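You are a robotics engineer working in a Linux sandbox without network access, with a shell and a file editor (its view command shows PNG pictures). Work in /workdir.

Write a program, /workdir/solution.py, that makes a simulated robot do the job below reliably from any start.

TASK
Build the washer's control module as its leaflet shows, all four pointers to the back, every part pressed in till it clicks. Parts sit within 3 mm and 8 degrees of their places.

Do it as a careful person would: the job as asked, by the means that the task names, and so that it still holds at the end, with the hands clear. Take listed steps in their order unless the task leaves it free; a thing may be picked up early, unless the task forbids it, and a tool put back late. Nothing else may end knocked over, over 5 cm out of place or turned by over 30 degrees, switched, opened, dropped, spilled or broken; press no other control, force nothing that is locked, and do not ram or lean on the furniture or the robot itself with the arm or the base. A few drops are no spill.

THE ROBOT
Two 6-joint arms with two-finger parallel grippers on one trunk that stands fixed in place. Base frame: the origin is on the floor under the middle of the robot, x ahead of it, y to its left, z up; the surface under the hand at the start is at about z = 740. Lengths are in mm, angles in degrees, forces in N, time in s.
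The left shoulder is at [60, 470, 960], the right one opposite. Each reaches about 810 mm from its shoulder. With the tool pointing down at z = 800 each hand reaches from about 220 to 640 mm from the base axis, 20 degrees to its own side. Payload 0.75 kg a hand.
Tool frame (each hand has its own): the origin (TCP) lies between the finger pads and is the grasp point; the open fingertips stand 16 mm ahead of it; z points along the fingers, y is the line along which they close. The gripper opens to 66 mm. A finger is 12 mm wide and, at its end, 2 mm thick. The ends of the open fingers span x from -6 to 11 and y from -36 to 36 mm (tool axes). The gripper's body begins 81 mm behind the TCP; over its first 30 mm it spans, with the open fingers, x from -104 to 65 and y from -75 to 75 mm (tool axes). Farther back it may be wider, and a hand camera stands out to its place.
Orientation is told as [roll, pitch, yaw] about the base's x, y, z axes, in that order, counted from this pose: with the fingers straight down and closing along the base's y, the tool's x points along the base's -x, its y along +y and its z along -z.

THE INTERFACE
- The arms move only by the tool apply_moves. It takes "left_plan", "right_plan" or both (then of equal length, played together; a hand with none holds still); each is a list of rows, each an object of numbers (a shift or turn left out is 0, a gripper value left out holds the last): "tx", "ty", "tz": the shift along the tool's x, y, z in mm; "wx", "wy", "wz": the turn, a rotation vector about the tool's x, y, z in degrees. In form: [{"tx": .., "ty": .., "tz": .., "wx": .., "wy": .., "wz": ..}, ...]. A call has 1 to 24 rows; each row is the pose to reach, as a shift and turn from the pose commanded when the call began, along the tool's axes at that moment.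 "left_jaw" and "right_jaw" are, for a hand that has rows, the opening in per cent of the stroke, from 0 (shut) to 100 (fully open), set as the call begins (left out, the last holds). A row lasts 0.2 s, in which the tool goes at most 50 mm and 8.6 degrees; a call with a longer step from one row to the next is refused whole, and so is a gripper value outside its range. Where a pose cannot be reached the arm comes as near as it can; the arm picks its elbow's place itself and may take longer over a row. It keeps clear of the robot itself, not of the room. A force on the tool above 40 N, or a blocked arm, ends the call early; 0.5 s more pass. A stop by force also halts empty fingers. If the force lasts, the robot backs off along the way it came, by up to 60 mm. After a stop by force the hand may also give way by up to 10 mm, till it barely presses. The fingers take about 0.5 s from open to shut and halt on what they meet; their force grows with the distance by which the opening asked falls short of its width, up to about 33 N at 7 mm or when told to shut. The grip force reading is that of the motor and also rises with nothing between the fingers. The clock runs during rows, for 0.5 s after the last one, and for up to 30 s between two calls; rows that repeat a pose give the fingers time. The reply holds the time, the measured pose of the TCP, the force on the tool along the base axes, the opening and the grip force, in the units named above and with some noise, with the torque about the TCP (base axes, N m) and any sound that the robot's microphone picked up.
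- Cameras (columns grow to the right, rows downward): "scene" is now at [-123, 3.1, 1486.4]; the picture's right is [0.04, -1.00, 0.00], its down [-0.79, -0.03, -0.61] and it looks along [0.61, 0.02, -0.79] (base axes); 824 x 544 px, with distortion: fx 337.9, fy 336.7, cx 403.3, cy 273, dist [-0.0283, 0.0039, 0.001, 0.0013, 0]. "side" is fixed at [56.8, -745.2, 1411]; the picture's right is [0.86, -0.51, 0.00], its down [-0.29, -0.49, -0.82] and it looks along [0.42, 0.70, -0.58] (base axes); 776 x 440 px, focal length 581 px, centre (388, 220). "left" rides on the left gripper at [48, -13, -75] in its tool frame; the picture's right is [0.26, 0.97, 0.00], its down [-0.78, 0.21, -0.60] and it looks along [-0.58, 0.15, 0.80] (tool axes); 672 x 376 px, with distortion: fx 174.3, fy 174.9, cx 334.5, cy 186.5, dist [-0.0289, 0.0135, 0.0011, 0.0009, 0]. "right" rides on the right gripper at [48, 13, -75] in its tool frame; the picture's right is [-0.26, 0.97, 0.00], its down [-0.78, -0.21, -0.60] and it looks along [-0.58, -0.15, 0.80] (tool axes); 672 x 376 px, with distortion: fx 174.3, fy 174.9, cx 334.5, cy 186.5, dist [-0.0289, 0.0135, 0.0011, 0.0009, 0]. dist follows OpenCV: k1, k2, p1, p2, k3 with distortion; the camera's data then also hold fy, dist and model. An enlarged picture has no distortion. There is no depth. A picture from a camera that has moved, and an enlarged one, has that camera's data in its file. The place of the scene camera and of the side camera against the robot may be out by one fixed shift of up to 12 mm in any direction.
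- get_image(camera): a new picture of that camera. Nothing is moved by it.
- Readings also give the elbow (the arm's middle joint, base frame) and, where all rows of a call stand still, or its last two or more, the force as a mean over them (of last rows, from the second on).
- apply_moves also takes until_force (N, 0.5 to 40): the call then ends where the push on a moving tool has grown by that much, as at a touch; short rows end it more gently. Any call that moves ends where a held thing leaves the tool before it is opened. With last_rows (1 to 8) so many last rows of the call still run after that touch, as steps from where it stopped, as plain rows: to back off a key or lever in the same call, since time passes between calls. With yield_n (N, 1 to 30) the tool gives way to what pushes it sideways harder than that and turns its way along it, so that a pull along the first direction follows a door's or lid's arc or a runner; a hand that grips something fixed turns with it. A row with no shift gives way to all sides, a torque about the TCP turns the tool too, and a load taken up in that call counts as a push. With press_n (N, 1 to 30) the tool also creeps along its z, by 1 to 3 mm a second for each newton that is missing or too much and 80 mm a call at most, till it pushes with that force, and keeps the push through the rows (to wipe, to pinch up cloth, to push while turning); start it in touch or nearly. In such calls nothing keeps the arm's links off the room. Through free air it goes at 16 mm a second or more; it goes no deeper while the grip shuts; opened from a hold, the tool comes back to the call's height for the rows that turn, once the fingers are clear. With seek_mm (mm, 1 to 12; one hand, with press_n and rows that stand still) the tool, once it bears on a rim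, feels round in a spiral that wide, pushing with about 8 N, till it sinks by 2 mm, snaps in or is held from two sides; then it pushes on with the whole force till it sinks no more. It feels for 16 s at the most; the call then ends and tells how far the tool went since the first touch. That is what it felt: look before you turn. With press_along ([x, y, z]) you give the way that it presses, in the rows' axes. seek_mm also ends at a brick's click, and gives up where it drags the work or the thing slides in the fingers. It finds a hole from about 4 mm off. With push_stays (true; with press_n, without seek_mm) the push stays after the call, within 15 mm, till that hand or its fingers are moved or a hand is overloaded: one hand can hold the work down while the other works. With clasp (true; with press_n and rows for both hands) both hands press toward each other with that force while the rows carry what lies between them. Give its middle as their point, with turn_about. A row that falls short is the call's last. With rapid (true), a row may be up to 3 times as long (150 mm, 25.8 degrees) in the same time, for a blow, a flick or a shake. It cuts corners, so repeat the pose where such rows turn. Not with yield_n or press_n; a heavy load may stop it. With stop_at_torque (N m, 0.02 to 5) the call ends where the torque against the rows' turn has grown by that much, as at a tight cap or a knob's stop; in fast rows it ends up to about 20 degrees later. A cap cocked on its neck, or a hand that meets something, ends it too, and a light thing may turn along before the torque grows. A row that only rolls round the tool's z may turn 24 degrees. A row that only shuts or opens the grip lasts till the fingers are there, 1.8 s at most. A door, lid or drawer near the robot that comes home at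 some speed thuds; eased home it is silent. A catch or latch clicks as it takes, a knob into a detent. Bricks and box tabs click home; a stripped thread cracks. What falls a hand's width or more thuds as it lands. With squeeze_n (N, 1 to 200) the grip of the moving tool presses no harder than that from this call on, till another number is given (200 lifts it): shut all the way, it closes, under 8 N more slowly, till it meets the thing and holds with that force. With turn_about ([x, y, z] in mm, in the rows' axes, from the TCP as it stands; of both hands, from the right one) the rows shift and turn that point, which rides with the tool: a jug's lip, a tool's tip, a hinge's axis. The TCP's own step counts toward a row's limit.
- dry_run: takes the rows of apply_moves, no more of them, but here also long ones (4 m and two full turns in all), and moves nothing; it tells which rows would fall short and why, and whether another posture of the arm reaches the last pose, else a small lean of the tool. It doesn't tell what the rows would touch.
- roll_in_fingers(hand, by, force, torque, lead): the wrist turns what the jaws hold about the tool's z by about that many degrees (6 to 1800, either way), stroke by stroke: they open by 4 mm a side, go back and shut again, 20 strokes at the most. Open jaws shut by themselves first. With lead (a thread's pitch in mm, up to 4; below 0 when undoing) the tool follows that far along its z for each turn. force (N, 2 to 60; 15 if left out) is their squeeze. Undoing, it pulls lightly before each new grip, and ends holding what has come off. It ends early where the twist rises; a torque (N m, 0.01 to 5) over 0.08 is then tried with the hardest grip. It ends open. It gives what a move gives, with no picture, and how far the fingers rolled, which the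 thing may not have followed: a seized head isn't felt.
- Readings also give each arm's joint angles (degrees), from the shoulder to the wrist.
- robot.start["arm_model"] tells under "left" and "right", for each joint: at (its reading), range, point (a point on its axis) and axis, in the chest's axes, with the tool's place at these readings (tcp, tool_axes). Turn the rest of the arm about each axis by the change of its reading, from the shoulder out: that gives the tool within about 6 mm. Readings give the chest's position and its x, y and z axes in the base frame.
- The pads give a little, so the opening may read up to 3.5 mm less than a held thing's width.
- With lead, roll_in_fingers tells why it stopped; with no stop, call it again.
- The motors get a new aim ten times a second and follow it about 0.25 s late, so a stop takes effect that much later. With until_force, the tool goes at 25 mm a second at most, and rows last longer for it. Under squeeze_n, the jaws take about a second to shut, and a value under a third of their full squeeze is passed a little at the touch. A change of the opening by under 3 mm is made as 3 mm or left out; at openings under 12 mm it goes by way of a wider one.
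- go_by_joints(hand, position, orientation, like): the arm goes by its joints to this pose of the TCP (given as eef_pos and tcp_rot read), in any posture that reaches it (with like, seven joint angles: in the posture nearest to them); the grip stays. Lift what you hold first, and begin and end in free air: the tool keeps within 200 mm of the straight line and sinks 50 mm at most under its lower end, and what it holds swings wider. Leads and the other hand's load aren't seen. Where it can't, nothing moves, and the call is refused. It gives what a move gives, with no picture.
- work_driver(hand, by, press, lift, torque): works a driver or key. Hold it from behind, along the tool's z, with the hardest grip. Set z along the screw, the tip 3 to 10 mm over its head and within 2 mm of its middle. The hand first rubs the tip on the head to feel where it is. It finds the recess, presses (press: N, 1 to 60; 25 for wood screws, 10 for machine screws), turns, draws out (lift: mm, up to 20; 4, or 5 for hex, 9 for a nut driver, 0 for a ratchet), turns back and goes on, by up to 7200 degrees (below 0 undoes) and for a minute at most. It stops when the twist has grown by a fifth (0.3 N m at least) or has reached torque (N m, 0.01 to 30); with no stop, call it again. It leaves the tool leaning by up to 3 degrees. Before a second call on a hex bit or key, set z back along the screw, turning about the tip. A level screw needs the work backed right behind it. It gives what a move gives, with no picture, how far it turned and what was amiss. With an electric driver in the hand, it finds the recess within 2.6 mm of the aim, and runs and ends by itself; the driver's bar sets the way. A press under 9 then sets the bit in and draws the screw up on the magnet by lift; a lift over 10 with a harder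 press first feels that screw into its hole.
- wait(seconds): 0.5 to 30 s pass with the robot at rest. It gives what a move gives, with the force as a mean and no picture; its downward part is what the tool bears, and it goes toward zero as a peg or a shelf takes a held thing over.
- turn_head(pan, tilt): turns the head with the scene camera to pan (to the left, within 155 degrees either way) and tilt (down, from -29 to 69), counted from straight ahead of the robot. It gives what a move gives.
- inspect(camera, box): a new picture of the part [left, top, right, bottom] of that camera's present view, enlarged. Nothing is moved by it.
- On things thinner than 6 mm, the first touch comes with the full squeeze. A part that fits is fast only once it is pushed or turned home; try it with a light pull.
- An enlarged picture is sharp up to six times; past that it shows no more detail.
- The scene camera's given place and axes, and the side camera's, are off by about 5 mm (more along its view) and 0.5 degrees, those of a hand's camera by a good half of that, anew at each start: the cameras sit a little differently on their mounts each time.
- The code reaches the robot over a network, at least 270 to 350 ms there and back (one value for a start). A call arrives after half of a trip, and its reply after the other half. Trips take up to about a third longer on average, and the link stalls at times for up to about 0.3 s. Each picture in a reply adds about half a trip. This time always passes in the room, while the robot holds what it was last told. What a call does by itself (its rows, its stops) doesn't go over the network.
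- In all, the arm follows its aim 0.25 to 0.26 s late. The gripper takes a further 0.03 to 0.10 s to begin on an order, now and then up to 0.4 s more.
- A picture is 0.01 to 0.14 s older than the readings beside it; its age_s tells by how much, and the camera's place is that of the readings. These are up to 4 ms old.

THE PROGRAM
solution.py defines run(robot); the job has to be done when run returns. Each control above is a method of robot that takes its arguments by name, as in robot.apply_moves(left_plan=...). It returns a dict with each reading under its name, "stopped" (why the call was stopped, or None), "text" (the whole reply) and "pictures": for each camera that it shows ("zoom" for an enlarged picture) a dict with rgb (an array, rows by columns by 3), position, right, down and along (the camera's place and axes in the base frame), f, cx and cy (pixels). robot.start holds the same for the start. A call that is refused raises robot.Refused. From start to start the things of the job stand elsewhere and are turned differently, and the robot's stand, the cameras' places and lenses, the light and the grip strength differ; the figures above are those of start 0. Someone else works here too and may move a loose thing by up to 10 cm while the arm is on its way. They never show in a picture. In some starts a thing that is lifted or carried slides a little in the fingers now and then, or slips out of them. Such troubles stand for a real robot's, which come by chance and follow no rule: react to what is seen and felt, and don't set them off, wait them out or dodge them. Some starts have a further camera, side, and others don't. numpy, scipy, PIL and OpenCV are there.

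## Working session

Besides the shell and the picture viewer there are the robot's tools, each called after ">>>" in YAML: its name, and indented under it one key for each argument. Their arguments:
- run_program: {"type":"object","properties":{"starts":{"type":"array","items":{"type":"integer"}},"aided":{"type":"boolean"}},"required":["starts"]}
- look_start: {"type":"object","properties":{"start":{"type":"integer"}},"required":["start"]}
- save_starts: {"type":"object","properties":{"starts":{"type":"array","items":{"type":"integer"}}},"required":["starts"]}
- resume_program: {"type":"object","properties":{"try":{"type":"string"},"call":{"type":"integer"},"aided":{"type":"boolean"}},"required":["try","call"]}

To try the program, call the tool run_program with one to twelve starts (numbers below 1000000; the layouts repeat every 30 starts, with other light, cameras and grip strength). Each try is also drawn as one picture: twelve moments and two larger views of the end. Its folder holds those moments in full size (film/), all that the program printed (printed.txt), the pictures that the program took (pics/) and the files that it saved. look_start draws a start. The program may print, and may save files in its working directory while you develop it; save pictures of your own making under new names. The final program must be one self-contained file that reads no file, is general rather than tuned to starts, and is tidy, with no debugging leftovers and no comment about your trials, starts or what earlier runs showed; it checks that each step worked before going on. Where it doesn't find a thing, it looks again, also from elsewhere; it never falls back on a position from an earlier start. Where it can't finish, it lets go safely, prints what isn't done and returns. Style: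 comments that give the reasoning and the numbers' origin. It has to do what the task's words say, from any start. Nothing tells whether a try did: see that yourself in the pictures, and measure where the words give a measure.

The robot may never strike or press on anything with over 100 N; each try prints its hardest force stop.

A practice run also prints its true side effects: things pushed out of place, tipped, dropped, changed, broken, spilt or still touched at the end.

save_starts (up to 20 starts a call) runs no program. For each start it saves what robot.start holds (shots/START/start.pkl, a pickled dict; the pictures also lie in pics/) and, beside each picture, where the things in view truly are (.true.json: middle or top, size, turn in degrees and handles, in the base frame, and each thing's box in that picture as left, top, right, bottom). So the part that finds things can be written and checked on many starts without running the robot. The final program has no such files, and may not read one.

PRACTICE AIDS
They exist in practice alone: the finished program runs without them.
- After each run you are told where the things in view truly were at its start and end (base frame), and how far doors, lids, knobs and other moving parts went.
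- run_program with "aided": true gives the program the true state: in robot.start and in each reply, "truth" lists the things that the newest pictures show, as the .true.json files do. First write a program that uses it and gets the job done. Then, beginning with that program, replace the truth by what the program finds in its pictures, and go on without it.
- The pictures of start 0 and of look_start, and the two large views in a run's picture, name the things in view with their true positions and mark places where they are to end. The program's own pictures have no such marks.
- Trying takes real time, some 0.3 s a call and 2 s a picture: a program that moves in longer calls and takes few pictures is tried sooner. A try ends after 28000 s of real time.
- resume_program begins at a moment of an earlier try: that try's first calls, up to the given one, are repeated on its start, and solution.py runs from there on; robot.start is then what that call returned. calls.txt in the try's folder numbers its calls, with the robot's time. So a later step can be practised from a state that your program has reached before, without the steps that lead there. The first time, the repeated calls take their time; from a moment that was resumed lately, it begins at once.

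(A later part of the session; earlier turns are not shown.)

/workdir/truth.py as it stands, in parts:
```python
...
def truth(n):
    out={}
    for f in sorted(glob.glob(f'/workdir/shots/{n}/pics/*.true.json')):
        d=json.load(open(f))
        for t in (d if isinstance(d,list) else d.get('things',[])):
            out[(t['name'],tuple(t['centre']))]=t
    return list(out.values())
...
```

```bash
cd /workdir
cat truth.py | head -30; python - <<'E'
from truth import *
import numpy as np
for n in range(20):
    t=truth(n); mb=[x for x in t if x['name'].startswith('main')][0]['centre']; tx,ty=mb[0]-36,mb[1]-230
    s=''
    for x in t:
        if 'board' in x['name']: continue
        c=x['centre']; d=min(np.hypot(c[0]-60,c[1]-470),np.hypot(c[0]-60,c[1]+470))
        odd=abs(x['tilt']-90)>6 and x['tilt']>3 and x['tilt']<177 or c[2]<754 or c[2]>762
        if d>615 or odd: s+=' %s(%d,%d,z%d t%d d%d)'%(x['name'].split()[-1][:5],c[0]-tx,c[1]-ty,c[2],x['tilt'],d)
    print(n,(int(tx),int(ty)),s)
E
```

```text
import json,glob,numpy as np
def truth(n):
    out={}
    for f in sorted(glob.glob(f'/workdir/shots/{n}/pics/*.true.json')):
        d=json.load(open(f))
        for t in (d if isinstance(d,list) else d.get('things',[])):
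            out[(t['name'],tuple(t['centre']))]=t
    return list(out.values())
def rel(n):
    T=truth(n%30); mb=[t for t in T if t['name'].startswith('main')][0]['centre']; o=np.array([mb[0]-36,mb[1]-230,751.])
    return [(t['name'],np.array(t['centre'])-o,t['yaw'],t['tilt']) for t in T if 'board' not in t['name']]
0 (520, -30)  relay(119,262,z750 t61 d626) key(114,-130,z748 t53 d652)
1 (620, 70)  relay(-91,390,z748 t90 d469) plug(-121,-38,z757 t90 d620) knob(-89,-141,z760 t0 d617)
2 (520, 70) 
3 (520, 170)  clip(-213,6,z758 t98 d383) relay(116,247,z750 t61 d578) fuse(-114,259,z765 t0 d348)
4 (520, -30)  fuse(-73,384,z745 t90 d404)
5 (620, 120)  clip(-31,-257,z758 t94 d625)
6 (520, 70)  clip(140,-198,z747 t94 d690) relay(99,67,z759 t90 d650) key(94,-269,z757 t90 d616)
7 (570, -30)  modul(115,196,z754 t90 d695)
8 (520, 70) 
9 (520, 20)  clip(-213,-217,z758 t98 d368)
10 (520, -80)  relay(-97,199,z761 t101 d504) modul(134,168,z754 t90 d706)
11 (520, 20) 
12 (570, 70)  modul(116,136,z750 t90 d679) key(85,-278,z757 t90 d650)
13 (520, 70)  clip(120,-152,z751 t117 d697) knob(112,146,z749 t0 d625)
14 (520, 70)  relay(113,47,z753 t74 d673) relay(125,225,z748 t90 d610) plug(121,313,z747 t90 d587) knob(96,-165,z760 t0 d670)
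15 (520, 70)  knob(94,-236,z760 t0 d631)
16 (520, -30)  fuse(93,89,z756 t90 d689)
17 (520, 70) 
18 (520, 70)  relay(147,271,z748 t90 d620) relay(117,43,z750 t90 d678) modul(132,187,z750 t90 d629)
19 (520, 70)  relay(128,32,z754 t180 d693) relay(125,294,z750 t90 d594)
```

```bash
cd /workdir && ls && wc -l src/* && cat mk.sh && cat src/a_geo.py src/b_shape.py
```

```text
__pycache__
all.txt
ba.py
ba2.py
cache
cal.py
cal2.py
cal3.py
core.py
dev.py
exp.py
exp2.py
exp3.py
exp3b.py
exp3c.py
exp4.py
exp_a.py
exp_b.py
fr.py
grip.py
jid.py
jid2.py
jid3.py
lst.py
meas.py
mk.sh
mont.py
nest.py
nest2.py
pics
runs
shots
solution.py
src
src_ctx3
start0
tmp
truth.py
v.py
x_setup.py
xdev.py
   82 src/a_geo.py
  102 src/b_shape.py
  231 src/c_models.py
  281 src/d_view.py
  289 src/e_arm.py
  185 src/f_bench.py
  348 src/g_parts.py
   86 src/h_plan.py
 1604 total
#!/bin/bash
# experiment build: all src pieces + dev helpers + given experiment file
cat src/[a-y]_*.py xdev.py "$@" > solution.py; python -m py_compile solution.py
import collections
import itertools

import cv2
import numpy as np
from scipy.optimize import least_squares
from scipy.spatial import ConvexHull
from scipy.spatial.transform import Rotation

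# ---------------------------------------------------------------------------------------------
# Poses. All are 4 x 4 matrices, in mm; angles are in degrees unless a name says otherwise.
# ---------------------------------------------------------------------------------------------

EX, EY, EZ = np.eye(3)
TOOL_DOWN = np.diag([-1.0, 1.0, -1.0])  # the tool's axes at roll, pitch and yaw 0


def unit(v):
    v = np.asarray(v, float)
    return v / np.maximum(np.linalg.norm(v, axis=-1, keepdims=True), 1e-12)


def rot(vector):
    """The rotation matrix of a rotation vector."""
    return cv2.Rodrigues(np.radians(np.asarray(vector, float)))[0]


def turn_of(matrix):
    """The rotation vector of a rotation matrix or pose."""
    return np.degrees(Rotation.from_matrix(matrix[:3, :3]).as_rotvec())


def pose(rotation=None, place=(0, 0, 0)):
    T = np.eye(4)
    if rotation is not None:
        T[:3, :3] = rotation
    T[:3, 3] = place
    return T


def shift(x, y=0.0, z=0.0):
    return pose(None, x if np.ndim(x) else (x, y, z))


def spin(angle):
    return pose(rot(EZ * angle))


def inverse(T):
    return pose(T[:3, :3].T, -T[:3, :3].T @ T[:3, 3])


def apply(T, points):
    return np.asarray(points, float) @ T[:3, :3].T + T[:3, 3]


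def nudge(six):
    """The pose of a small motion: three shifts, then a rotation vector."""
    return pose(rot(six[3:]), six[:3])


def motion_of(T):
    return np.r_[T[:3, 3], turn_of(T)]


def angle_between(a, b):
    return np.degrees(np.arccos(np.clip(unit(a) @ unit(b), -1, 1)))


def heading(v):
    return np.degrees(np.arctan2(v[1], v[0]))


def wrap(angle):
    return (angle + 180.0) % 360.0 - 180.0


def distance(A, B):
    """How far apart two poses are: mm and degrees."""
    return np.linalg.norm(A[:3, 3] - B[:3, 3]), np.linalg.norm(turn_of(inverse(A) @ B))


# ---------------------------------------------------------------------------------------------
# Shapes: sets of convex solids, with the edges that show in a picture.
# ---------------------------------------------------------------------------------------------

class Shape:
    """Solids hide edges and keep the hand out; edges are what is fitted to pictures."""

    def __init__(self):
        self.solids = []  # (corners, planes, colour)
        self.rows = []    # per edge: both ends, both faces' normals, rounding, smooth, weight
        self._edges = None

    def line(self, a, b, first, second=None, radius=0.0, smooth=False, weight=1.0):
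        second = first if second is None else second
        self.rows.append(np.r_[a, b, first, second, radius, smooth, weight])

    def outline(self, points, first=EZ, weight=1.0):
        """A closed line that is drawn on, or cut into, a face."""
        for a, b in zip(points, np.roll(points, -1, 0)):
            self.line(a, b, first, weight=weight)

    def solid(self, corners, colour):
        planes = np.unique(np.round(ConvexHull(corners).equations, 4), axis=0)
        self.solids.append((np.asarray(corners, float), planes, colour))

    def box(self, x, y, low, high, length, width, colour, radius=0.0, weight=1.0):
        """A box around (x, y). A rounded one is an inner box with the radius laid around it."""
        middle = np.array([x, y, (low + high) / 2])
        half = np.array([length, width, high - low]) / 2
        signs = np.array(list(itertools.product((-1, 1), repeat=3)))
        self.solid(middle + signs * half, colour)
        axes = np.eye(3)
        for k in range(3 if weight else 0):
            along, one, other = axes[k], axes[k - 1], axes[k - 2]
            for a, b in itertools.product((-1, 1), repeat=2):
                centre = middle + (a * one + b * other) * (half - radius)
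                reach = along * (half - radius)
                self.line(centre - reach, centre + reach, a * one, b * other, radius, False, weight)

    def cone(self, x, y, low, high, foot, top, colour, sides=20, rims=(1.0, 1.0), weight=1.0):
        """An upright cylinder or cone; rims are the weights of its lower and upper circle."""
        angles = np.arange(sides) * 2 * np.pi / sides
        ring = np.c_[np.cos(angles), np.sin(angles), np.zeros(sides)]
        below, above = ring * foot + (x, y, low), ring * top + (x, y, high)
        self.solid(np.r_[below, above], colour)
        faces = unit(unit(ring + np.roll(ring, -1, 0)) * (high - low) + EZ * (foot - top))
        for k in range(sides):
            self.line(below[k - 1], below[k], faces[k - 1], -EZ, weight=weight * rims[0])
            self.line(above[k - 1], above[k], faces[k - 1], EZ, weight=weight * rims[1])
            self.line(below[k], above[k], faces[k - 1], faces[k], smooth=True, weight=weight)

    def add(self, other, T, weight=1.0):
        R = T[:3, :3]
        for corners, planes, colour in other.solids:
            normals = planes[:, :3] @ R.T
            self.solids.append((apply(T, corners),
                                np.c_[normals, planes[:, 3] - normals @ T[:3, 3]], colour))
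        if weight and other.rows:
            e = other.edges
            self.rows += list(np.c_[apply(T, e[:, 0:3]), apply(T, e[:, 3:6]), e[:, 6:9] @ R.T,
                                    e[:, 9:12] @ R.T, e[:, 12:14], e[:, 14] * weight])
        return self

    @property
    def edges(self):
        if self._edges is None or len(self._edges) != len(self.rows):
            self._edges = np.array(self.rows).reshape(-1, 15)
        return self._edges

    @property
    def corners(self):
        return np.vstack([solid[0] for solid in self.solids])

    def holds(self, points, margin):
        """Which points lie within a margin of a solid."""
        return np.any([(points @ planes[:, :3].T + planes[:, 3]).max(-1) < margin
                       for _, planes, _ in self.solids], axis=0)

    def hides(self, points, eye, margin=-0.12):
        """Which points a solid hides from the eye; a margin grows or shrinks the solids."""
        hidden = np.zeros(len(points), bool)
        rays = eye - points
        for _, planes, _ in self.solids:
            outside = points @ planes[:, :3].T + planes[:, 3] - margin
            rate = rays @ planes[:, :3].T
            cross = -outside / np.where(np.abs(rate) < 1e-9, 1e-9, rate)
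            enter = np.where(rate < 0, cross, 0).max(1).clip(0)
            leave = np.where(rate >= 0, cross, 1).min(1).clip(None, 1)
            hidden |= enter < leave
        return hidden


def rectangle(x, y, z, length, width):
    return np.array([(x + a * length / 2, y + b * width / 2, z)
                     for a, b in ((-1, -1), (1, -1), (1, 1), (-1, 1))])


def circle(x, y, z, radius, sides=12):
    angles = np.arange(sides) * 2 * np.pi / sides
    return np.c_[x + radius * np.cos(angles), y + radius * np.sin(angles), np.full(sides, z)]
```

```bash
cd /workdir && cat src/c_models.py src/d_view.py
```

```text
# ---------------------------------------------------------------------------------------------
# The things of the job. Their sizes were measured in close pictures; where they are is found anew
# in each run. Every thing has X to the back, Y to the left and Z up when it is built in.
# ---------------------------------------------------------------------------------------------

class Kind:
    """A kind of thing. Handles are the boxes on it, as (middle, size), that the fingers may take.

    A loose part's origin is the middle of the face that comes to rest on its seat."""

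    def __init__(self, name, shape, handles, pins=0.0, pitch=0.0, ups=(EZ,), round=False):
        self.name, self.shape, self.pins, self.pitch, self.round = name, shape, pins, pitch, round
        self.handles = [(np.array(middle, float), np.array(size, float)) for middle, size in handles]
        self.height = self.handles[0][0][2] + self.handles[0][1][2] / 2
        self.middle = np.array([0, 0, self.height / 2])
        self.colours = list(dict.fromkeys(solid[2] for solid in shape.solids))
        self.colour = self.colours[0]
        edges = shape.edges[shape.edges[:, 13] == 0]
        self.probes = np.unique(np.round(np.vstack(  # points all over it, about 3 mm apart
            [np.linspace(e[0:3], e[3:6], int(np.linalg.norm(e[3:6] - e[0:3]) / 3) + 2)
             + e[12] * (e[6:9] + e[9:12]) * 0.8 for e in edges]), 1), axis=0)
        self.area = ConvexHull(shape.corners[shape.corners[:, 2] >= 0]).area / 4  # mean silhouette
        # How it can rest on a flat top, by the axis that then points up; the usual way first.
        self.rests = [pose(Rotation.align_vectors([EZ], [up])[0].as_matrix()) for up in ups]

    def resting(self, rest, yaw, x, y, level):
        """Its pose with its middle over (x, y) when it rests on a level."""
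        T = spin(yaw) @ self.rests[rest] @ shift(-self.middle)
        return shift(x, y, level - apply(T, self.shape.corners)[:, 2].min()) @ T


def knob_kind(name, width, height=18.5):
    shape, r = Shape(), width / 2
    shape.cone(0, 0, 0, height - 1.2, r, r - 0.2, "white", 32, (0.3, 0.5))
    shape.cone(0, 0, height - 1.2, height, r - 0.2, r - 1.3, "white", 32, (0, 1))
    shape.box(0.475 * r, 0, height, height + 0.3, 0.83 * r, 2.2, "red")  # the pointer
    shape.cone(0, 0, -0.1, 0, 3.5, 3.5, "black", 8, weight=0)            # the hole for the shaft
    return Kind(name, shape, [((0, 0, height / 2), (width, width, height))], ups=(EZ, -EZ, EX),
                round=True)


def plug_kind(name, colour, size, pins=7.0, pitch=7.0, radius=0.8):
    """A box on two blades. Two poses that differ by half a turn about Z look and fit alike."""
    shape, (length, width, height) = Shape(), size
    foot, ups, blade = 0.0, [EX, EY, -EZ], (4.5 if pitch < 8 else 5.5)
    if name == "clip":  # its plate makes it lean when it lies
        foot, ups = 3.0, [unit((0, 1, -0.085)), unit((1, 0, -0.48)), -EZ]
        shape.box(0, 0, 0, foot, 26, 14, colour, radius)
    shape.box(0, 0, max(foot - 1, 0), height, length, width, colour, radius)
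    if name == "display":  # it can stand on its blades, and its digits tell which face is the top
        ups.insert(0, EZ)
        shape.box(0, 0, height, height + 0.1, 9, 14, "red", weight=0)
    for y in (-pitch / 2, pitch / 2):
        tip = rectangle(0, y, -pins, blade / 2, 0.5)
        shape.box(0, y, 2 - pins, 0, blade, 1.2, "brass", weight=0.5)
        shape.solid(np.r_[rectangle(0, y, 2 - pins, blade, 1.2), tip], "brass")
        shape.outline(tip, -EZ, 0.5)
    return Kind(name, shape, [((0, 0, (foot + height) / 2), (length, width, height - foot))],
                pins, pitch, ups)


KINDS = {kind.name: kind for kind in (
    plug_kind("clip", "cream", (12, 11, 17), radius=0.6),
    plug_kind("black relay", "black", (16, 20, 20), 8, 10),
    plug_kind("blue relay", "blue", (16, 20, 20), 8, 10),
    plug_kind("jumper", "red", (12, 15, 15)),
    plug_kind("fuse", "orange", (10, 15, 17)),
    plug_kind("display", "black", (20, 28, 13), 8, 12),
    plug_kind("green key", "green", (13, 18, 11), radius=1.8),
    plug_kind("yellow key", "yellow", (13, 18, 11), radius=1.8),
    plug_kind("blue key", "blue", (13, 18, 11), radius=1.8),
    knob_kind("dial", 38),
    knob_kind("knob", 21))}

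BOARD_THICKNESS = 1.7
RIB_TOP = 14.0  # the housing's origin is on the mat, a board's in the middle of its upper face
BOARD_PLACES = {"main board": shift(37, 0, RIB_TOP + BOARD_THICKNESS),
                "knob board": shift(-37, 0, RIB_TOP + BOARD_THICKNESS)}

# The leaflet's steps 3 to 7: the part, what carries its socket, and its seat on that.
STEPS = (
    (("clip", "housing", (0, 62, 16.1)), ("clip", "housing", (0, -62, 16.1))),
    (("blue relay", "main board", (6, 30, 10.5)), ("blue relay", "main board", (6, -30, 10.5)),
     ("black relay", "main board", (6, 58, 10.5)), ("black relay", "main board", (6, -58, 10.5))),
    (("jumper", "main board", (-14, 78, 10.5)), ("fuse", "main board", (14, -78, 10.5))),
    (("green key", "knob board", (-14, -16, 9.5)), ("yellow key", "knob board", (-14, -44, 9.5)),
     ("blue key", "knob board", (-14, -72, 9.5)), ("display", "knob board", (2, 16, 10.5))),
    (("knob", "knob board", (13, -44, 6)), ("knob", "knob board", (13, -16, 6)),
     ("knob", "knob board", (13, -72, 6)), ("dial", "knob board", (2, 56, 6))))
SOCKET_WIDTHS = {"relay": 20, "display": 21, "key": 14.1, "jumper": 15, "fuse": 15, "clip": 15}


def add_sockets(shape, carrier, floor):
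    for name, on, (x, y, top) in itertools.chain(*STEPS):
        kind = KINDS[name]
        if on == carrier and kind.round:
            shape.box(x, y, 0, 6, 13, 13, "grey", 0.3)
            shape.cone(x, y, 6, 19.1, 3, 3, "grey", 12, (0.5, 0.5))
            shape.cone(x, y, 19.1, 20.3, 3, 1.9, "grey", 12, (0, 1))
        elif on == carrier:
            width = SOCKET_WIDTHS[name.split()[-1]]
            shape.box(x, y, floor, top, width, width, "white" if name == "clip" else kind.colour)
            for side in (-0.5, 0.5):
                shape.outline(rectangle(x, y + side * kind.pitch, top, width * 0.12 + 4.7, 1.7),
                              weight=0.4)


def housing_shape():
    shape, length, width, floor, rim, wall = Shape(), 144.2, 196.2, 6.2, 11.1, 3.1
    shape.box(0, 0, 0, floor, length - 1, width - 1, "white", weight=0)
    for side in (-1, 1):
        shape.box(side * (length - wall) / 2, 0, 0, rim, wall, width, "white", weight=0)
        shape.box(0, side * (width - wall) / 2, 0, rim, length, wall, "white", weight=0)
        shape.box(side * 37, 92, floor, rim + 0.05, 32, 5.9, "cream" if side > 0 else "green")
        for y in (-62, 0, 62):
            shape.box(side * 37, y, floor, RIB_TOP, 48, 6, "white")
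    for z, inset, face, weight in ((rim, 0, EZ, 1), (3.4, 0, -EZ, 0.3),
                                   (rim, 2 * wall, EZ, 1), (floor, 2 * wall, -EZ, 0.5)):
        ring = rectangle(0, 0, z, length - inset, width - inset)
        for k, outward in enumerate((-EY, EX, EY, -EX)):
            shape.line(ring[k], ring[(k + 1) % 4], -outward if inset else outward, face,
                       weight=weight)
    for x, y in ((54, 80), (20, -80), (-54, 80), (-38, -84)):  # the posts for the boards' holes
        shape.cone(x, y, floor, RIB_TOP, 4.5, 4.5, "white", 16, (0.3, 1))
        shape.cone(x, y, RIB_TOP, 19.8, 2.25, 2.25, "white", 10, (0, 0))
        shape.cone(x, y, 19.8, 22.6, 2.25, 0.3, "white", 10, (0, 0))
    add_sockets(shape, "housing", floor)
    return shape


def board_shape(name):
    shape, main = Shape(), name == "main board"
    shape.box(0, 0, -BOARD_THICKNESS, 0, 54, 176, "cream" if main else "green")
    for x, y in ((17, 80), (-17, -80)) if main else ((-17, 80), (-1, -84)):
        shape.outline(circle(x, y, 0, 2.6))
    add_sockets(shape, name, 0)
    if main:  # the transformer with its coil, and two capacitors
        shape.box(0, 0, 0, 22, 26, 22, "black", 0.4)
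        shape.box(0, 0, 2.7, 19, 30.4, 12.3, "yellow", 1.5)
        for y in (-40, 40):
            shape.cone(-20.8, y, 0, 9.8, 4, 4, "blue", 12)
    return shape


# The tray's origin is on its mat, in the middle between the rails, where the housing lies.
MAT_BACK, MAT_FRONT, MAT_SIDE, MAT_HEIGHT = 99.0, -217.0, 356.0, 11.0
NESTS = [(-58.8, y) for y in (315, 260, 205, 150)] \
    + [(-114.0, side * y) for side in (1, -1) for y in (315, 260, 205, 150)]
NEST_TOP = 9.7
STAND_PLACES = {"main board": shift(36, 230, 10 + BOARD_THICKNESS),
                "knob board": shift(36, -230, 10 + BOARD_THICKNESS), "housing": shift(0.9)}


def nest_shape(length, width, top):
    shape = Shape()
    shape.box(0, 0, 0, top, length, width, "wood")
    shape.outline(rectangle(0, 0, top, length - 8.2, width - 8.2))
    return shape


def tray_shape():
    shape, x, length = Shape(), (MAT_BACK + MAT_FRONT) / 2, MAT_BACK - MAT_FRONT
    shape.box(x, 0, -MAT_HEIGHT, 0, length + 4, 2 * MAT_SIDE + 4, "mat", weight=0)
    shape.outline(rectangle(x, 0, 0, length + 0.3, 2 * MAT_SIDE - 0.6))
    shape.box(-206, 286, 0, 0.1, 14.5, 120.5, "cream", weight=0)  # the label
    for side in (-1, 1):
        shape.box(x, side * 364.1, -5, 19.8, length + 3, 12.8, "wood", 1.0)
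        for y in (175, 285):
            shape.box(36, side * y, 0, 10, 60, 7.8, "wood")
    for x, y in NESTS:  # they differ by a millimetre or two, so their edges count for less
        shape.add(nest_shape(14.2, 20, 9.3), shift(x, y), 0.3)
    return shape


TRAY = tray_shape()
# The boards are taken by the transformer and the display's socket, the housing by a clip's socket
# or a rib.
CARRIERS = {kind.name: kind for kind in (
    Kind("housing", housing_shape(), [((0, y, 11.2), (15, 15, 9.8)) for y in (-62, 62)]
         + [((-50, y, 10.1), (22, 6, 7.8)) for y in (-62, 0, 62)]),
    Kind("main board", board_shape("main board"), [((0, 0, 11), (26, 22, 22))]),
    Kind("knob board", board_shape("knob board"), [((2, 16, 5.25), (21, 21, 10.5))]))}

TIP = np.array([3.0, 0.0, 15.5])  # the middle between the fingers' ends, in the tool's axes
TIP_WIDTH = 10.0


def finger_section(back, opening):
    """The corners of the finger on the +y side, so far back from its end."""
    x = (TIP[0] - TIP_WIDTH / 2 - 0.458 * back, TIP[0] + TIP_WIDTH / 2 + 0.25 * back)
    y = (opening / 2 + 0.08 * back, opening / 2 + 1.3 + 0.49 * back)
    return np.array([(x[i], y[j], TIP[2] - back) for i, j in ((0, 0), (1, 0), (1, 1), (0, 1))])


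def fingers_shape(opening):
    shape = Shape()
    near, far, root = (finger_section(back, opening) for back in (0, 60, 0))
    root = far * (1, 1, 0) + (0, 0, -80)
    for side in (-1, 1):
        for a, b in ((near, far), (far, root)):
            shape.solid(np.r_[a, b] * (1, side, 1), "black")
    return shape


# The boxes of the gripper's body: the fingers' rail, the hand camera, the block opposite to it.
HAND_BOXES = (((-38, -77, -102), (30, 77, -78)), ((44, -26, -91), (62, 26, -73)),
              ((-120, -24, -142), (-70, 24, -98)))


def hand_outline():
    """Points on the shut hand, densest at the fingertips, and which way each moves as it opens."""
    finger, body = [], []
    for back in (0, 2, 4.5, 7, 10, 13, 17, 22, 28, 35, 43, 52, 60):
        section = finger_section(back, 0)
        for a, b in zip(section, np.roll(section, -1, 0)):
            count = int(np.linalg.norm(b - a) / (3.4 + 0.16 * back)) + 1
            finger += list(a + np.arange(count)[:, None] / count * (b - a))
    for low, high in HAND_BOXES:
        xs, ys = (np.linspace(low[k], high[k], int((high[k] - low[k]) / 14) + 2) for k in (0, 1))
        body += [(x, y, high[2]) for x in xs[[0, -1]] for y in ys]
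        body += [(x, y, high[2]) for x in xs[1:-1] for y in ys[[0, -1]]]
        body += [(x, y, low[2]) for x in xs[[0, -1]] for y in ys[[0, -1]]]
    sides = np.repeat([1.0, -1.0, 0.0], [len(finger), len(finger), len(body)])
    return np.vstack([finger, np.multiply(finger, (1, -1, 1)), body]), sides


HAND_POINTS, HAND_SIDES = hand_outline()


def hand_points(opening):
    return HAND_POINTS + np.outer(HAND_SIDES, EY) * opening / 2
# ---------------------------------------------------------------------------------------------
# Pictures, and fitting shapes to them by their edges.
# ---------------------------------------------------------------------------------------------

class View:
    """A picture without distortion. T is the camera's pose: x right, y down, z along."""

    def __init__(self, picture):
        self.rgb = np.ascontiguousarray(picture["rgb"])
        self.f, self.centre = float(picture["f"]), np.array([picture["cx"], picture["cy"]], float)
        axes = np.c_[picture["right"], picture["down"], picture["along"]]
        self.T = pose(Rotation.from_matrix(axes).as_matrix(), picture["position"])
        self.height, self.width = self.rgb.shape[:2]
        if picture.get("dist") is not None:
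            K = np.array([[self.f, 0, self.centre[0]],
                          [0, picture.get("fy", self.f), self.centre[1]], [0, 0, 1]])
            plain = K.copy()
            plain[1, 1] = self.f
            self.rgb = cv2.undistort(self.rgb, K, np.asarray(picture["dist"], float), None, plain)
        self.image = cv2.GaussianBlur(self.rgb.astype(np.float32), (0, 0), 0.8)
        self.covers = []               # what stands before this camera itself
        self.white = np.full(3, 200.0)  # how white looks to it

    def lens(self):
        return np.array([[self.f, 0, self.centre[0]], [0, self.f, self.centre[1]], [0, 0, 1]])

    def facing(self, point, size, grain):
        """What this camera would show if turned to a point: size mm, at grain mm to a pixel."""
        eye, count = self.T[:3, 3], int(size / grain)
        along = unit(point - eye)
        right = unit(np.cross(self.T[:3, 1], along))
        axes = np.c_[right, np.cross(along, right), along]
        f = np.linalg.norm(point - eye) / grain
        fine = int(np.clip(self.f / f, 1, 4))  # drawn finer first, so that no detail aliases
        middle = (count * fine - 1) / 2
        back = self.lens() @ self.T[:3, :3].T @ axes @ np.linalg.inv(
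            [[f * fine, 0, middle], [0, f * fine, middle], [0, 0, 1]])
        rgb = cv2.warpPerspective(self.rgb, back, (count * fine,) * 2,
                                  flags=cv2.INTER_LINEAR | cv2.WARP_INVERSE_MAP)
        return self.derived(cv2.resize(rgb, (count, count), interpolation=cv2.INTER_AREA), f,
                            np.full(2, (count - 1) / 2), axes)

    def scaled(self, scale):
        rgb = cv2.resize(self.rgb, None, fx=scale, fy=scale, interpolation=cv2.INTER_AREA)
        return self.derived(rgb, self.f * scale, (self.centre + 0.5) * scale - 0.5, self.T[:3, :3])

    def derived(self, rgb, f, centre, axes):
        view = View(dict(rgb=rgb, f=f, cx=centre[0], cy=centre[1], position=self.T[:3, 3],
                         right=axes[:, 0], down=axes[:, 1], along=axes[:, 2]))
        view.covers, view.white = self.covers, self.white
        return view

    def outline(self, corners):
        """The outline of a convex solid, cut off 10 mm before the camera, in 1/16 pixels."""
        seen = (corners - self.T[:3, 3]) @ self.T[:3, :3]
        near = seen[:, 2] < 10
        if near.all():
            return np.full((1, 1, 2), -99, np.int32)
        if near.any():
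            a, way = seen[near][:, None], seen[~near] - seen[near][:, None]
            seen = np.r_[seen[~near], (a + way * (10 - a[..., 2:]) / way[..., 2:]).reshape(-1, 3)]
        return cv2.convexHull((self.pixels(seen) * 16).round().astype(np.int32))

    def paint(self, image, corners, value):
        cv2.fillConvexPoly(image, self.outline(corners), value, shift=4)

    def cast(self, shape, T, depth, labels, label):
        """Draws a shape into a picture of depths, and label(colour) where it is the nearest."""
        into = inverse(T) @ self.T
        for corners, planes, colour in shape.solids:
            u, v, width, height = cv2.boundingRect(self.outline(apply(T, corners)) // 16)
            us = np.arange(max(u, 0), min(u + width + 1, self.width))
            vs = np.arange(max(v, 0), min(v + height + 1, self.height))
            if not (len(us) and len(vs)):
                continue
            across, down = (us - self.centre[0]) / self.f, (vs[:, None] - self.centre[1]) / self.f
            enter, leave = np.float32(0), np.float32(1e5)
            for (nx, ny, nz), outside in zip(planes[:, :3] @ into[:3, :3],
                                             planes[:, :3] @ into[:3, 3] + planes[:, 3]):
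                rate = np.float32(nx * across + nz + 1e-7) + np.float32(ny * down)
                cross = np.float32(-outside) / np.where(rate == 0, np.float32(1e-9), rate)
                enter = np.maximum(enter, np.where(rate < 0, cross, 0))
                leave = np.minimum(leave, np.where(rate < 0, 1e5, cross))
            window = np.s_[vs[0]:vs[-1] + 1, us[0]:us[-1] + 1]
            front = (enter < leave) & (enter < depth[window])
            depth[window][front], labels[window][front] = enter[front], label(colour)

    def pixels(self, points):
        """Where points, given in the camera's axes, lie in the picture."""
        return points[..., :2] / np.maximum(points[..., 2:], 1.0) * self.f + self.centre

    def project(self, points):
        return self.pixels(apply(inverse(self.T), points))

    def inside(self, uv, border=0):
        return ((uv[..., 0] >= border) & (uv[..., 0] < self.width - 1 - border)
                & (uv[..., 1] >= border) & (uv[..., 1] < self.height - 1 - border))

    def rays(self, uv):
        flat = (np.asarray(uv, float) - self.centre) / self.f
        return unit(np.concatenate([flat, np.ones_like(flat[..., :1])], -1)) @ self.T[:3, :3].T

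    def on_level(self, uv, z):
        rays = self.rays(uv)
        return self.T[:3, 3] + rays * ((z - self.T[2, 3]) / rays[..., 2:])

    def colours(self, uv):
        uv = uv.astype(np.float32).reshape(len(uv), -1, 2)
        return cv2.remap(self.image, uv[..., 0], uv[..., 1], cv2.INTER_LINEAR,
                         borderMode=cv2.BORDER_REPLICATE)


def edge_points(edges, index, along, eye):
    """Points on edges, moved out over the rounding: to the outline, or to the crease's middle."""
    e = edges[index]
    points = e[:, 0:3] + along[:, None] * (e[:, 3:6] - e[:, 0:3])
    way = unit(e[:, 3:6] - e[:, 0:3])
    sight = eye - points
    middle = unit(e[:, 6:9] + e[:, 9:12])
    across = unit(np.cross(way, sight))
    across *= np.where((across * middle).sum(1) < 0, -1, 1)[:, None]
    outline = ((e[:, 6:9] * sight).sum(1) > 0) != ((e[:, 9:12] * sight).sum(1) > 0)
    return points + e[:, 12:13] * np.where(outline[:, None], across, middle), way, outline


class Samples:
    """Points along those edges of a shape at pose T that a view shows.

    Covers are (shape, pose, margin) of other things that may stand in the way."""

    def __init__(self, view, shape, T, covers=(), spacing=5.0, limit=900):
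        edges = shape.edges
        to_camera = inverse(view.T) @ T
        self.eye = eye = inverse(to_camera)[:3, 3]
        sight = unit(eye - (edges[:, 0:3] + edges[:, 3:6]) / 2)
        first, second = (edges[:, 6:9] * sight).sum(1), (edges[:, 9:12] * sight).sum(1)
        shown = np.where(edges[:, 13] > 0, (first > 0) != (second > 0), (first > 0) | (second > 0))
        ends = apply(to_camera, edges[:, :6].reshape(-1, 2, 3))
        shown &= (edges[:, 14] > 0) & (ends[..., 2].max(1) > 20)
        ends[..., 2] = ends[..., 2].clip(20)
        length = np.linalg.norm(np.diff(view.pixels(ends), axis=1)[:, 0], axis=1)
        count = np.where(shown, np.round(length / spacing + 0.2), 0).clip(0, 300).astype(int)
        index = np.repeat(np.arange(len(edges)), count)
        along = (np.arange(len(index)) - np.repeat(np.cumsum(count) - count, count) + 0.5)
        along = along / count[index]
        points, way, outline = edge_points(edges, index, along, eye)
        seen = apply(to_camera, points)
        keep = np.flatnonzero(view.inside(view.pixels(seen), 4) & (seen[:, 2] > 20))
        keep = keep[::1 + len(keep) // (2 * limit)]
        keep = keep[~shape.hides(points[keep] + 0.3 * unit(eye - points[keep])
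                                 + edges[index[keep], 12:13] * unit(eye - points[keep]) * 2, eye)]
        for other, where, margin in covers:
            into = inverse(where) @ T
            keep = keep[~other.hides(apply(into, points[keep]), apply(into, eye), margin)]
        self.index, self.along, self.outline = index[keep], along[keep], outline[keep]
        self.points, self.way, self.weight = points[keep], way[keep], edges[self.index, 14]

    def place(self, view, T, points=None):
        """The samples' pixels and the unit normals of their edges there."""
        to_camera = inverse(view.T) @ T
        points = self.points if points is None else points
        uv = view.pixels(apply(to_camera, points))
        tangent = unit(view.pixels(apply(to_camera, points + 0.1 * self.way)) - uv)
        return uv, np.c_[-tangent[:, 1], tangent[:, 0]]

    def slopes(self, view, T, normals):
        """How the samples move along their normals per mm and per degree of the shape's motion."""
        to_camera = inverse(view.T) @ T
        p = apply(to_camera, self.points)
        push = np.c_[normals, -(normals * p[:, :2]).sum(1) / p[:, 2]] * (view.f / p[:, 2:])
        push = push @ to_camera[:3, :3]
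        return np.c_[push, np.cross(self.points, push) * np.pi / 180]


class Profiles:
    """The colour steps that cross each sample's normal within a reach in pixels."""

    def __init__(self, view, uv, normals, reach):
        steps = np.arange(-reach - 2, reach + 3, dtype=float)
        line = uv[:, None] + steps[:, None] * normals[:, None]
        aside = np.c_[normals[:, 1], -normals[:, 0]][:, None]
        colour = sum(view.colours(line + k * aside) for k in (-2, 0, 2)) / 3
        step = np.linalg.norm(colour[:, 2:] - colour[:, :-2], axis=2) / 2
        before, here, after = step[:, :-2], step[:, 1:-1], step[:, 2:]
        peak = (here > before) & (here >= after) & view.inside(line[:, 2:-2], 1)
        bend = np.minimum(before - 2 * here + after, -1e-6)
        self.offset = steps[2:-2] + np.clip((before - after) / (2 * bend), -0.5, 0.5)
        # A step counts against the light where it lies, so that dark things have edges too.
        contrast = here / (1.5 + 0.02 * colour[:, 2:-2].mean(2))
        self.strength = np.where(peak, contrast ** 2 / (1 + contrast ** 2), 0) \
            * (1 + 0.15 * np.log1p(contrast))

    def nearest(self, moved, width):
        """For each sample, the offset and the worth of the best step near where it now lies."""
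        worth = self.strength * np.exp(-0.5 * ((self.offset - moved[:, None]) / width) ** 2)
        best = worth.argmax(1)
        rows = np.arange(len(best))
        return self.offset[rows, best], worth[rows, best]


def draw(view, shape, T, covers=(), image=None, colour=(0, 255, 255)):  # DEV
    image = view.rgb[..., ::-1].copy() if image is None else image  # DEV
    s = Samples(view, shape, T, covers, 4.0, 4000)  # DEV
    for u, v in s.place(view, T)[0]:  # DEV
        cv2.circle(image, (int(round(u * 8)), int(round(v * 8))), 5, colour, -1, cv2.LINE_AA, 3)  # DEV
    return image  # DEV


def direction_maps(view, blur):
    """Eight maps of how strongly the picture has an edge of each direction at each place."""
    dx = cv2.Sobel(view.image, cv2.CV_32F, 1, 0) / 8
    dy = cv2.Sobel(view.image, cv2.CV_32F, 0, 1) / 8
    xx, yy, xy = (dx * dx).sum(2), (dy * dy).sum(2), (dx * dy).sum(2)
    contrast = (xx + yy) / (2.0 + 0.03 * view.image.mean(2)) ** 2
    strength = contrast / (1 + contrast)
    angle = 0.5 * np.arctan2(2 * xy, xx - yy)
    spread = np.ones((2 * int(blur) + 1,) * 2, np.uint8)
    maps = [strength * np.cos(angle - k * np.pi / 8) ** 8 for k in range(8)]
    maps = np.array([cv2.GaussianBlur(cv2.dilate(m.astype(np.float32), spread), (0, 0), blur)
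                     for m in maps])
    return maps - 0.7 * maps.mean(0)  # clutter has edges of all directions, and earns little


def slide(view, shape, guesses, reach, covers=(), stride=3):
    """Slides the edges of each guessed pose over the picture. Returns (score, pose), best first."""
    maps = direction_maps(view, stride * 0.7)
    reach = int(reach // stride * stride)
    maps = np.pad(maps, ((0, 0), (reach, reach), (reach, reach)))
    found = []
    for T in guesses:
        samples = Samples(view, shape, T, [*covers, *view.covers], 7.0, 250)
        if len(samples.points) < 12:
            continue
        uv, normals = samples.place(view, T)
        kinds = np.round(np.arctan2(normals[:, 1], normals[:, 0]) / (np.pi / 8)).astype(int) % 8
        total = sum(w * maps[k, v:v + 2 * reach + 1:stride, u:u + 2 * reach + 1:stride]
                    for (u, v), k, w in zip(np.round(uv).astype(int), kinds, samples.weight))
        row, column = np.unravel_index(total.argmax(), total.shape)
        before, after = view.rays([uv.mean(0), uv.mean(0) + np.array([column, row]) * stride - reach])
        swing = rot(np.degrees(np.cross(before, after)))  # a slide is a turn about the camera
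        eye = view.T[:3, 3]
        found.append((total.max() / samples.weight.sum(), pose(swing, eye - swing @ eye) @ T))
    return sorted(found, key=lambda item: -item[0])


def fit(views, shape, T, spread, covers=(), widths=(8, 5, 3, 2, 1.5), prior=None):
    """Moves a shape until its edges lie on the pictures' edges.

    spread is the doubt in the prior pose (T, if none is given): six standard deviations along and
    about the shape's own axes, or their covariance. Returns the pose, the share of the edges that
    the pictures bear out, and the covariance that is left."""
    prior = T if prior is None else prior
    spread = np.asarray(spread, float)
    trust = np.diag(spread ** -2.0) if spread.ndim == 1 else np.linalg.inv(spread)
    share, normal = 0.0, trust
    for width in widths:
        parts = []
        for view in views:
            samples = Samples(view, shape, T, [*covers, *view.covers])
            if len(samples.points) >= 5:
                uv, normals = samples.place(view, T)
                parts.append((samples.slopes(view, T, normals), samples.weight,
                              Profiles(view, uv, normals, int(3 * width) + 1)))
        if not parts:
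            return T, 0.0, np.linalg.inv(trust)
        slopes = np.vstack([part[0] for part in parts])
        weight = np.concatenate([part[1] for part in parts])
        off, step = motion_of(inverse(prior) @ T), np.zeros(6)
        for _ in range(5):
            matches = [profiles.nearest(rows @ step, width) for rows, _, profiles in parts]
            offset, worth = (np.concatenate(column) for column in zip(*matches))
            miss = offset - slopes @ step
            # Neighbouring samples err together: about five count as one measurement.
            w = weight * worth / (1 + (miss / (0.6 * width)) ** 2) / (5 * (0.5 * width) ** 2)
            normal = trust + slopes.T @ (slopes * w[:, None])
            step = np.linalg.solve(normal, slopes.T @ (w * offset) - trust @ off)
        T = T @ nudge(step)
        share = (weight * worth.clip(0, 1)).sum() / weight.sum()
    return T, share, np.linalg.inv(normal)
```

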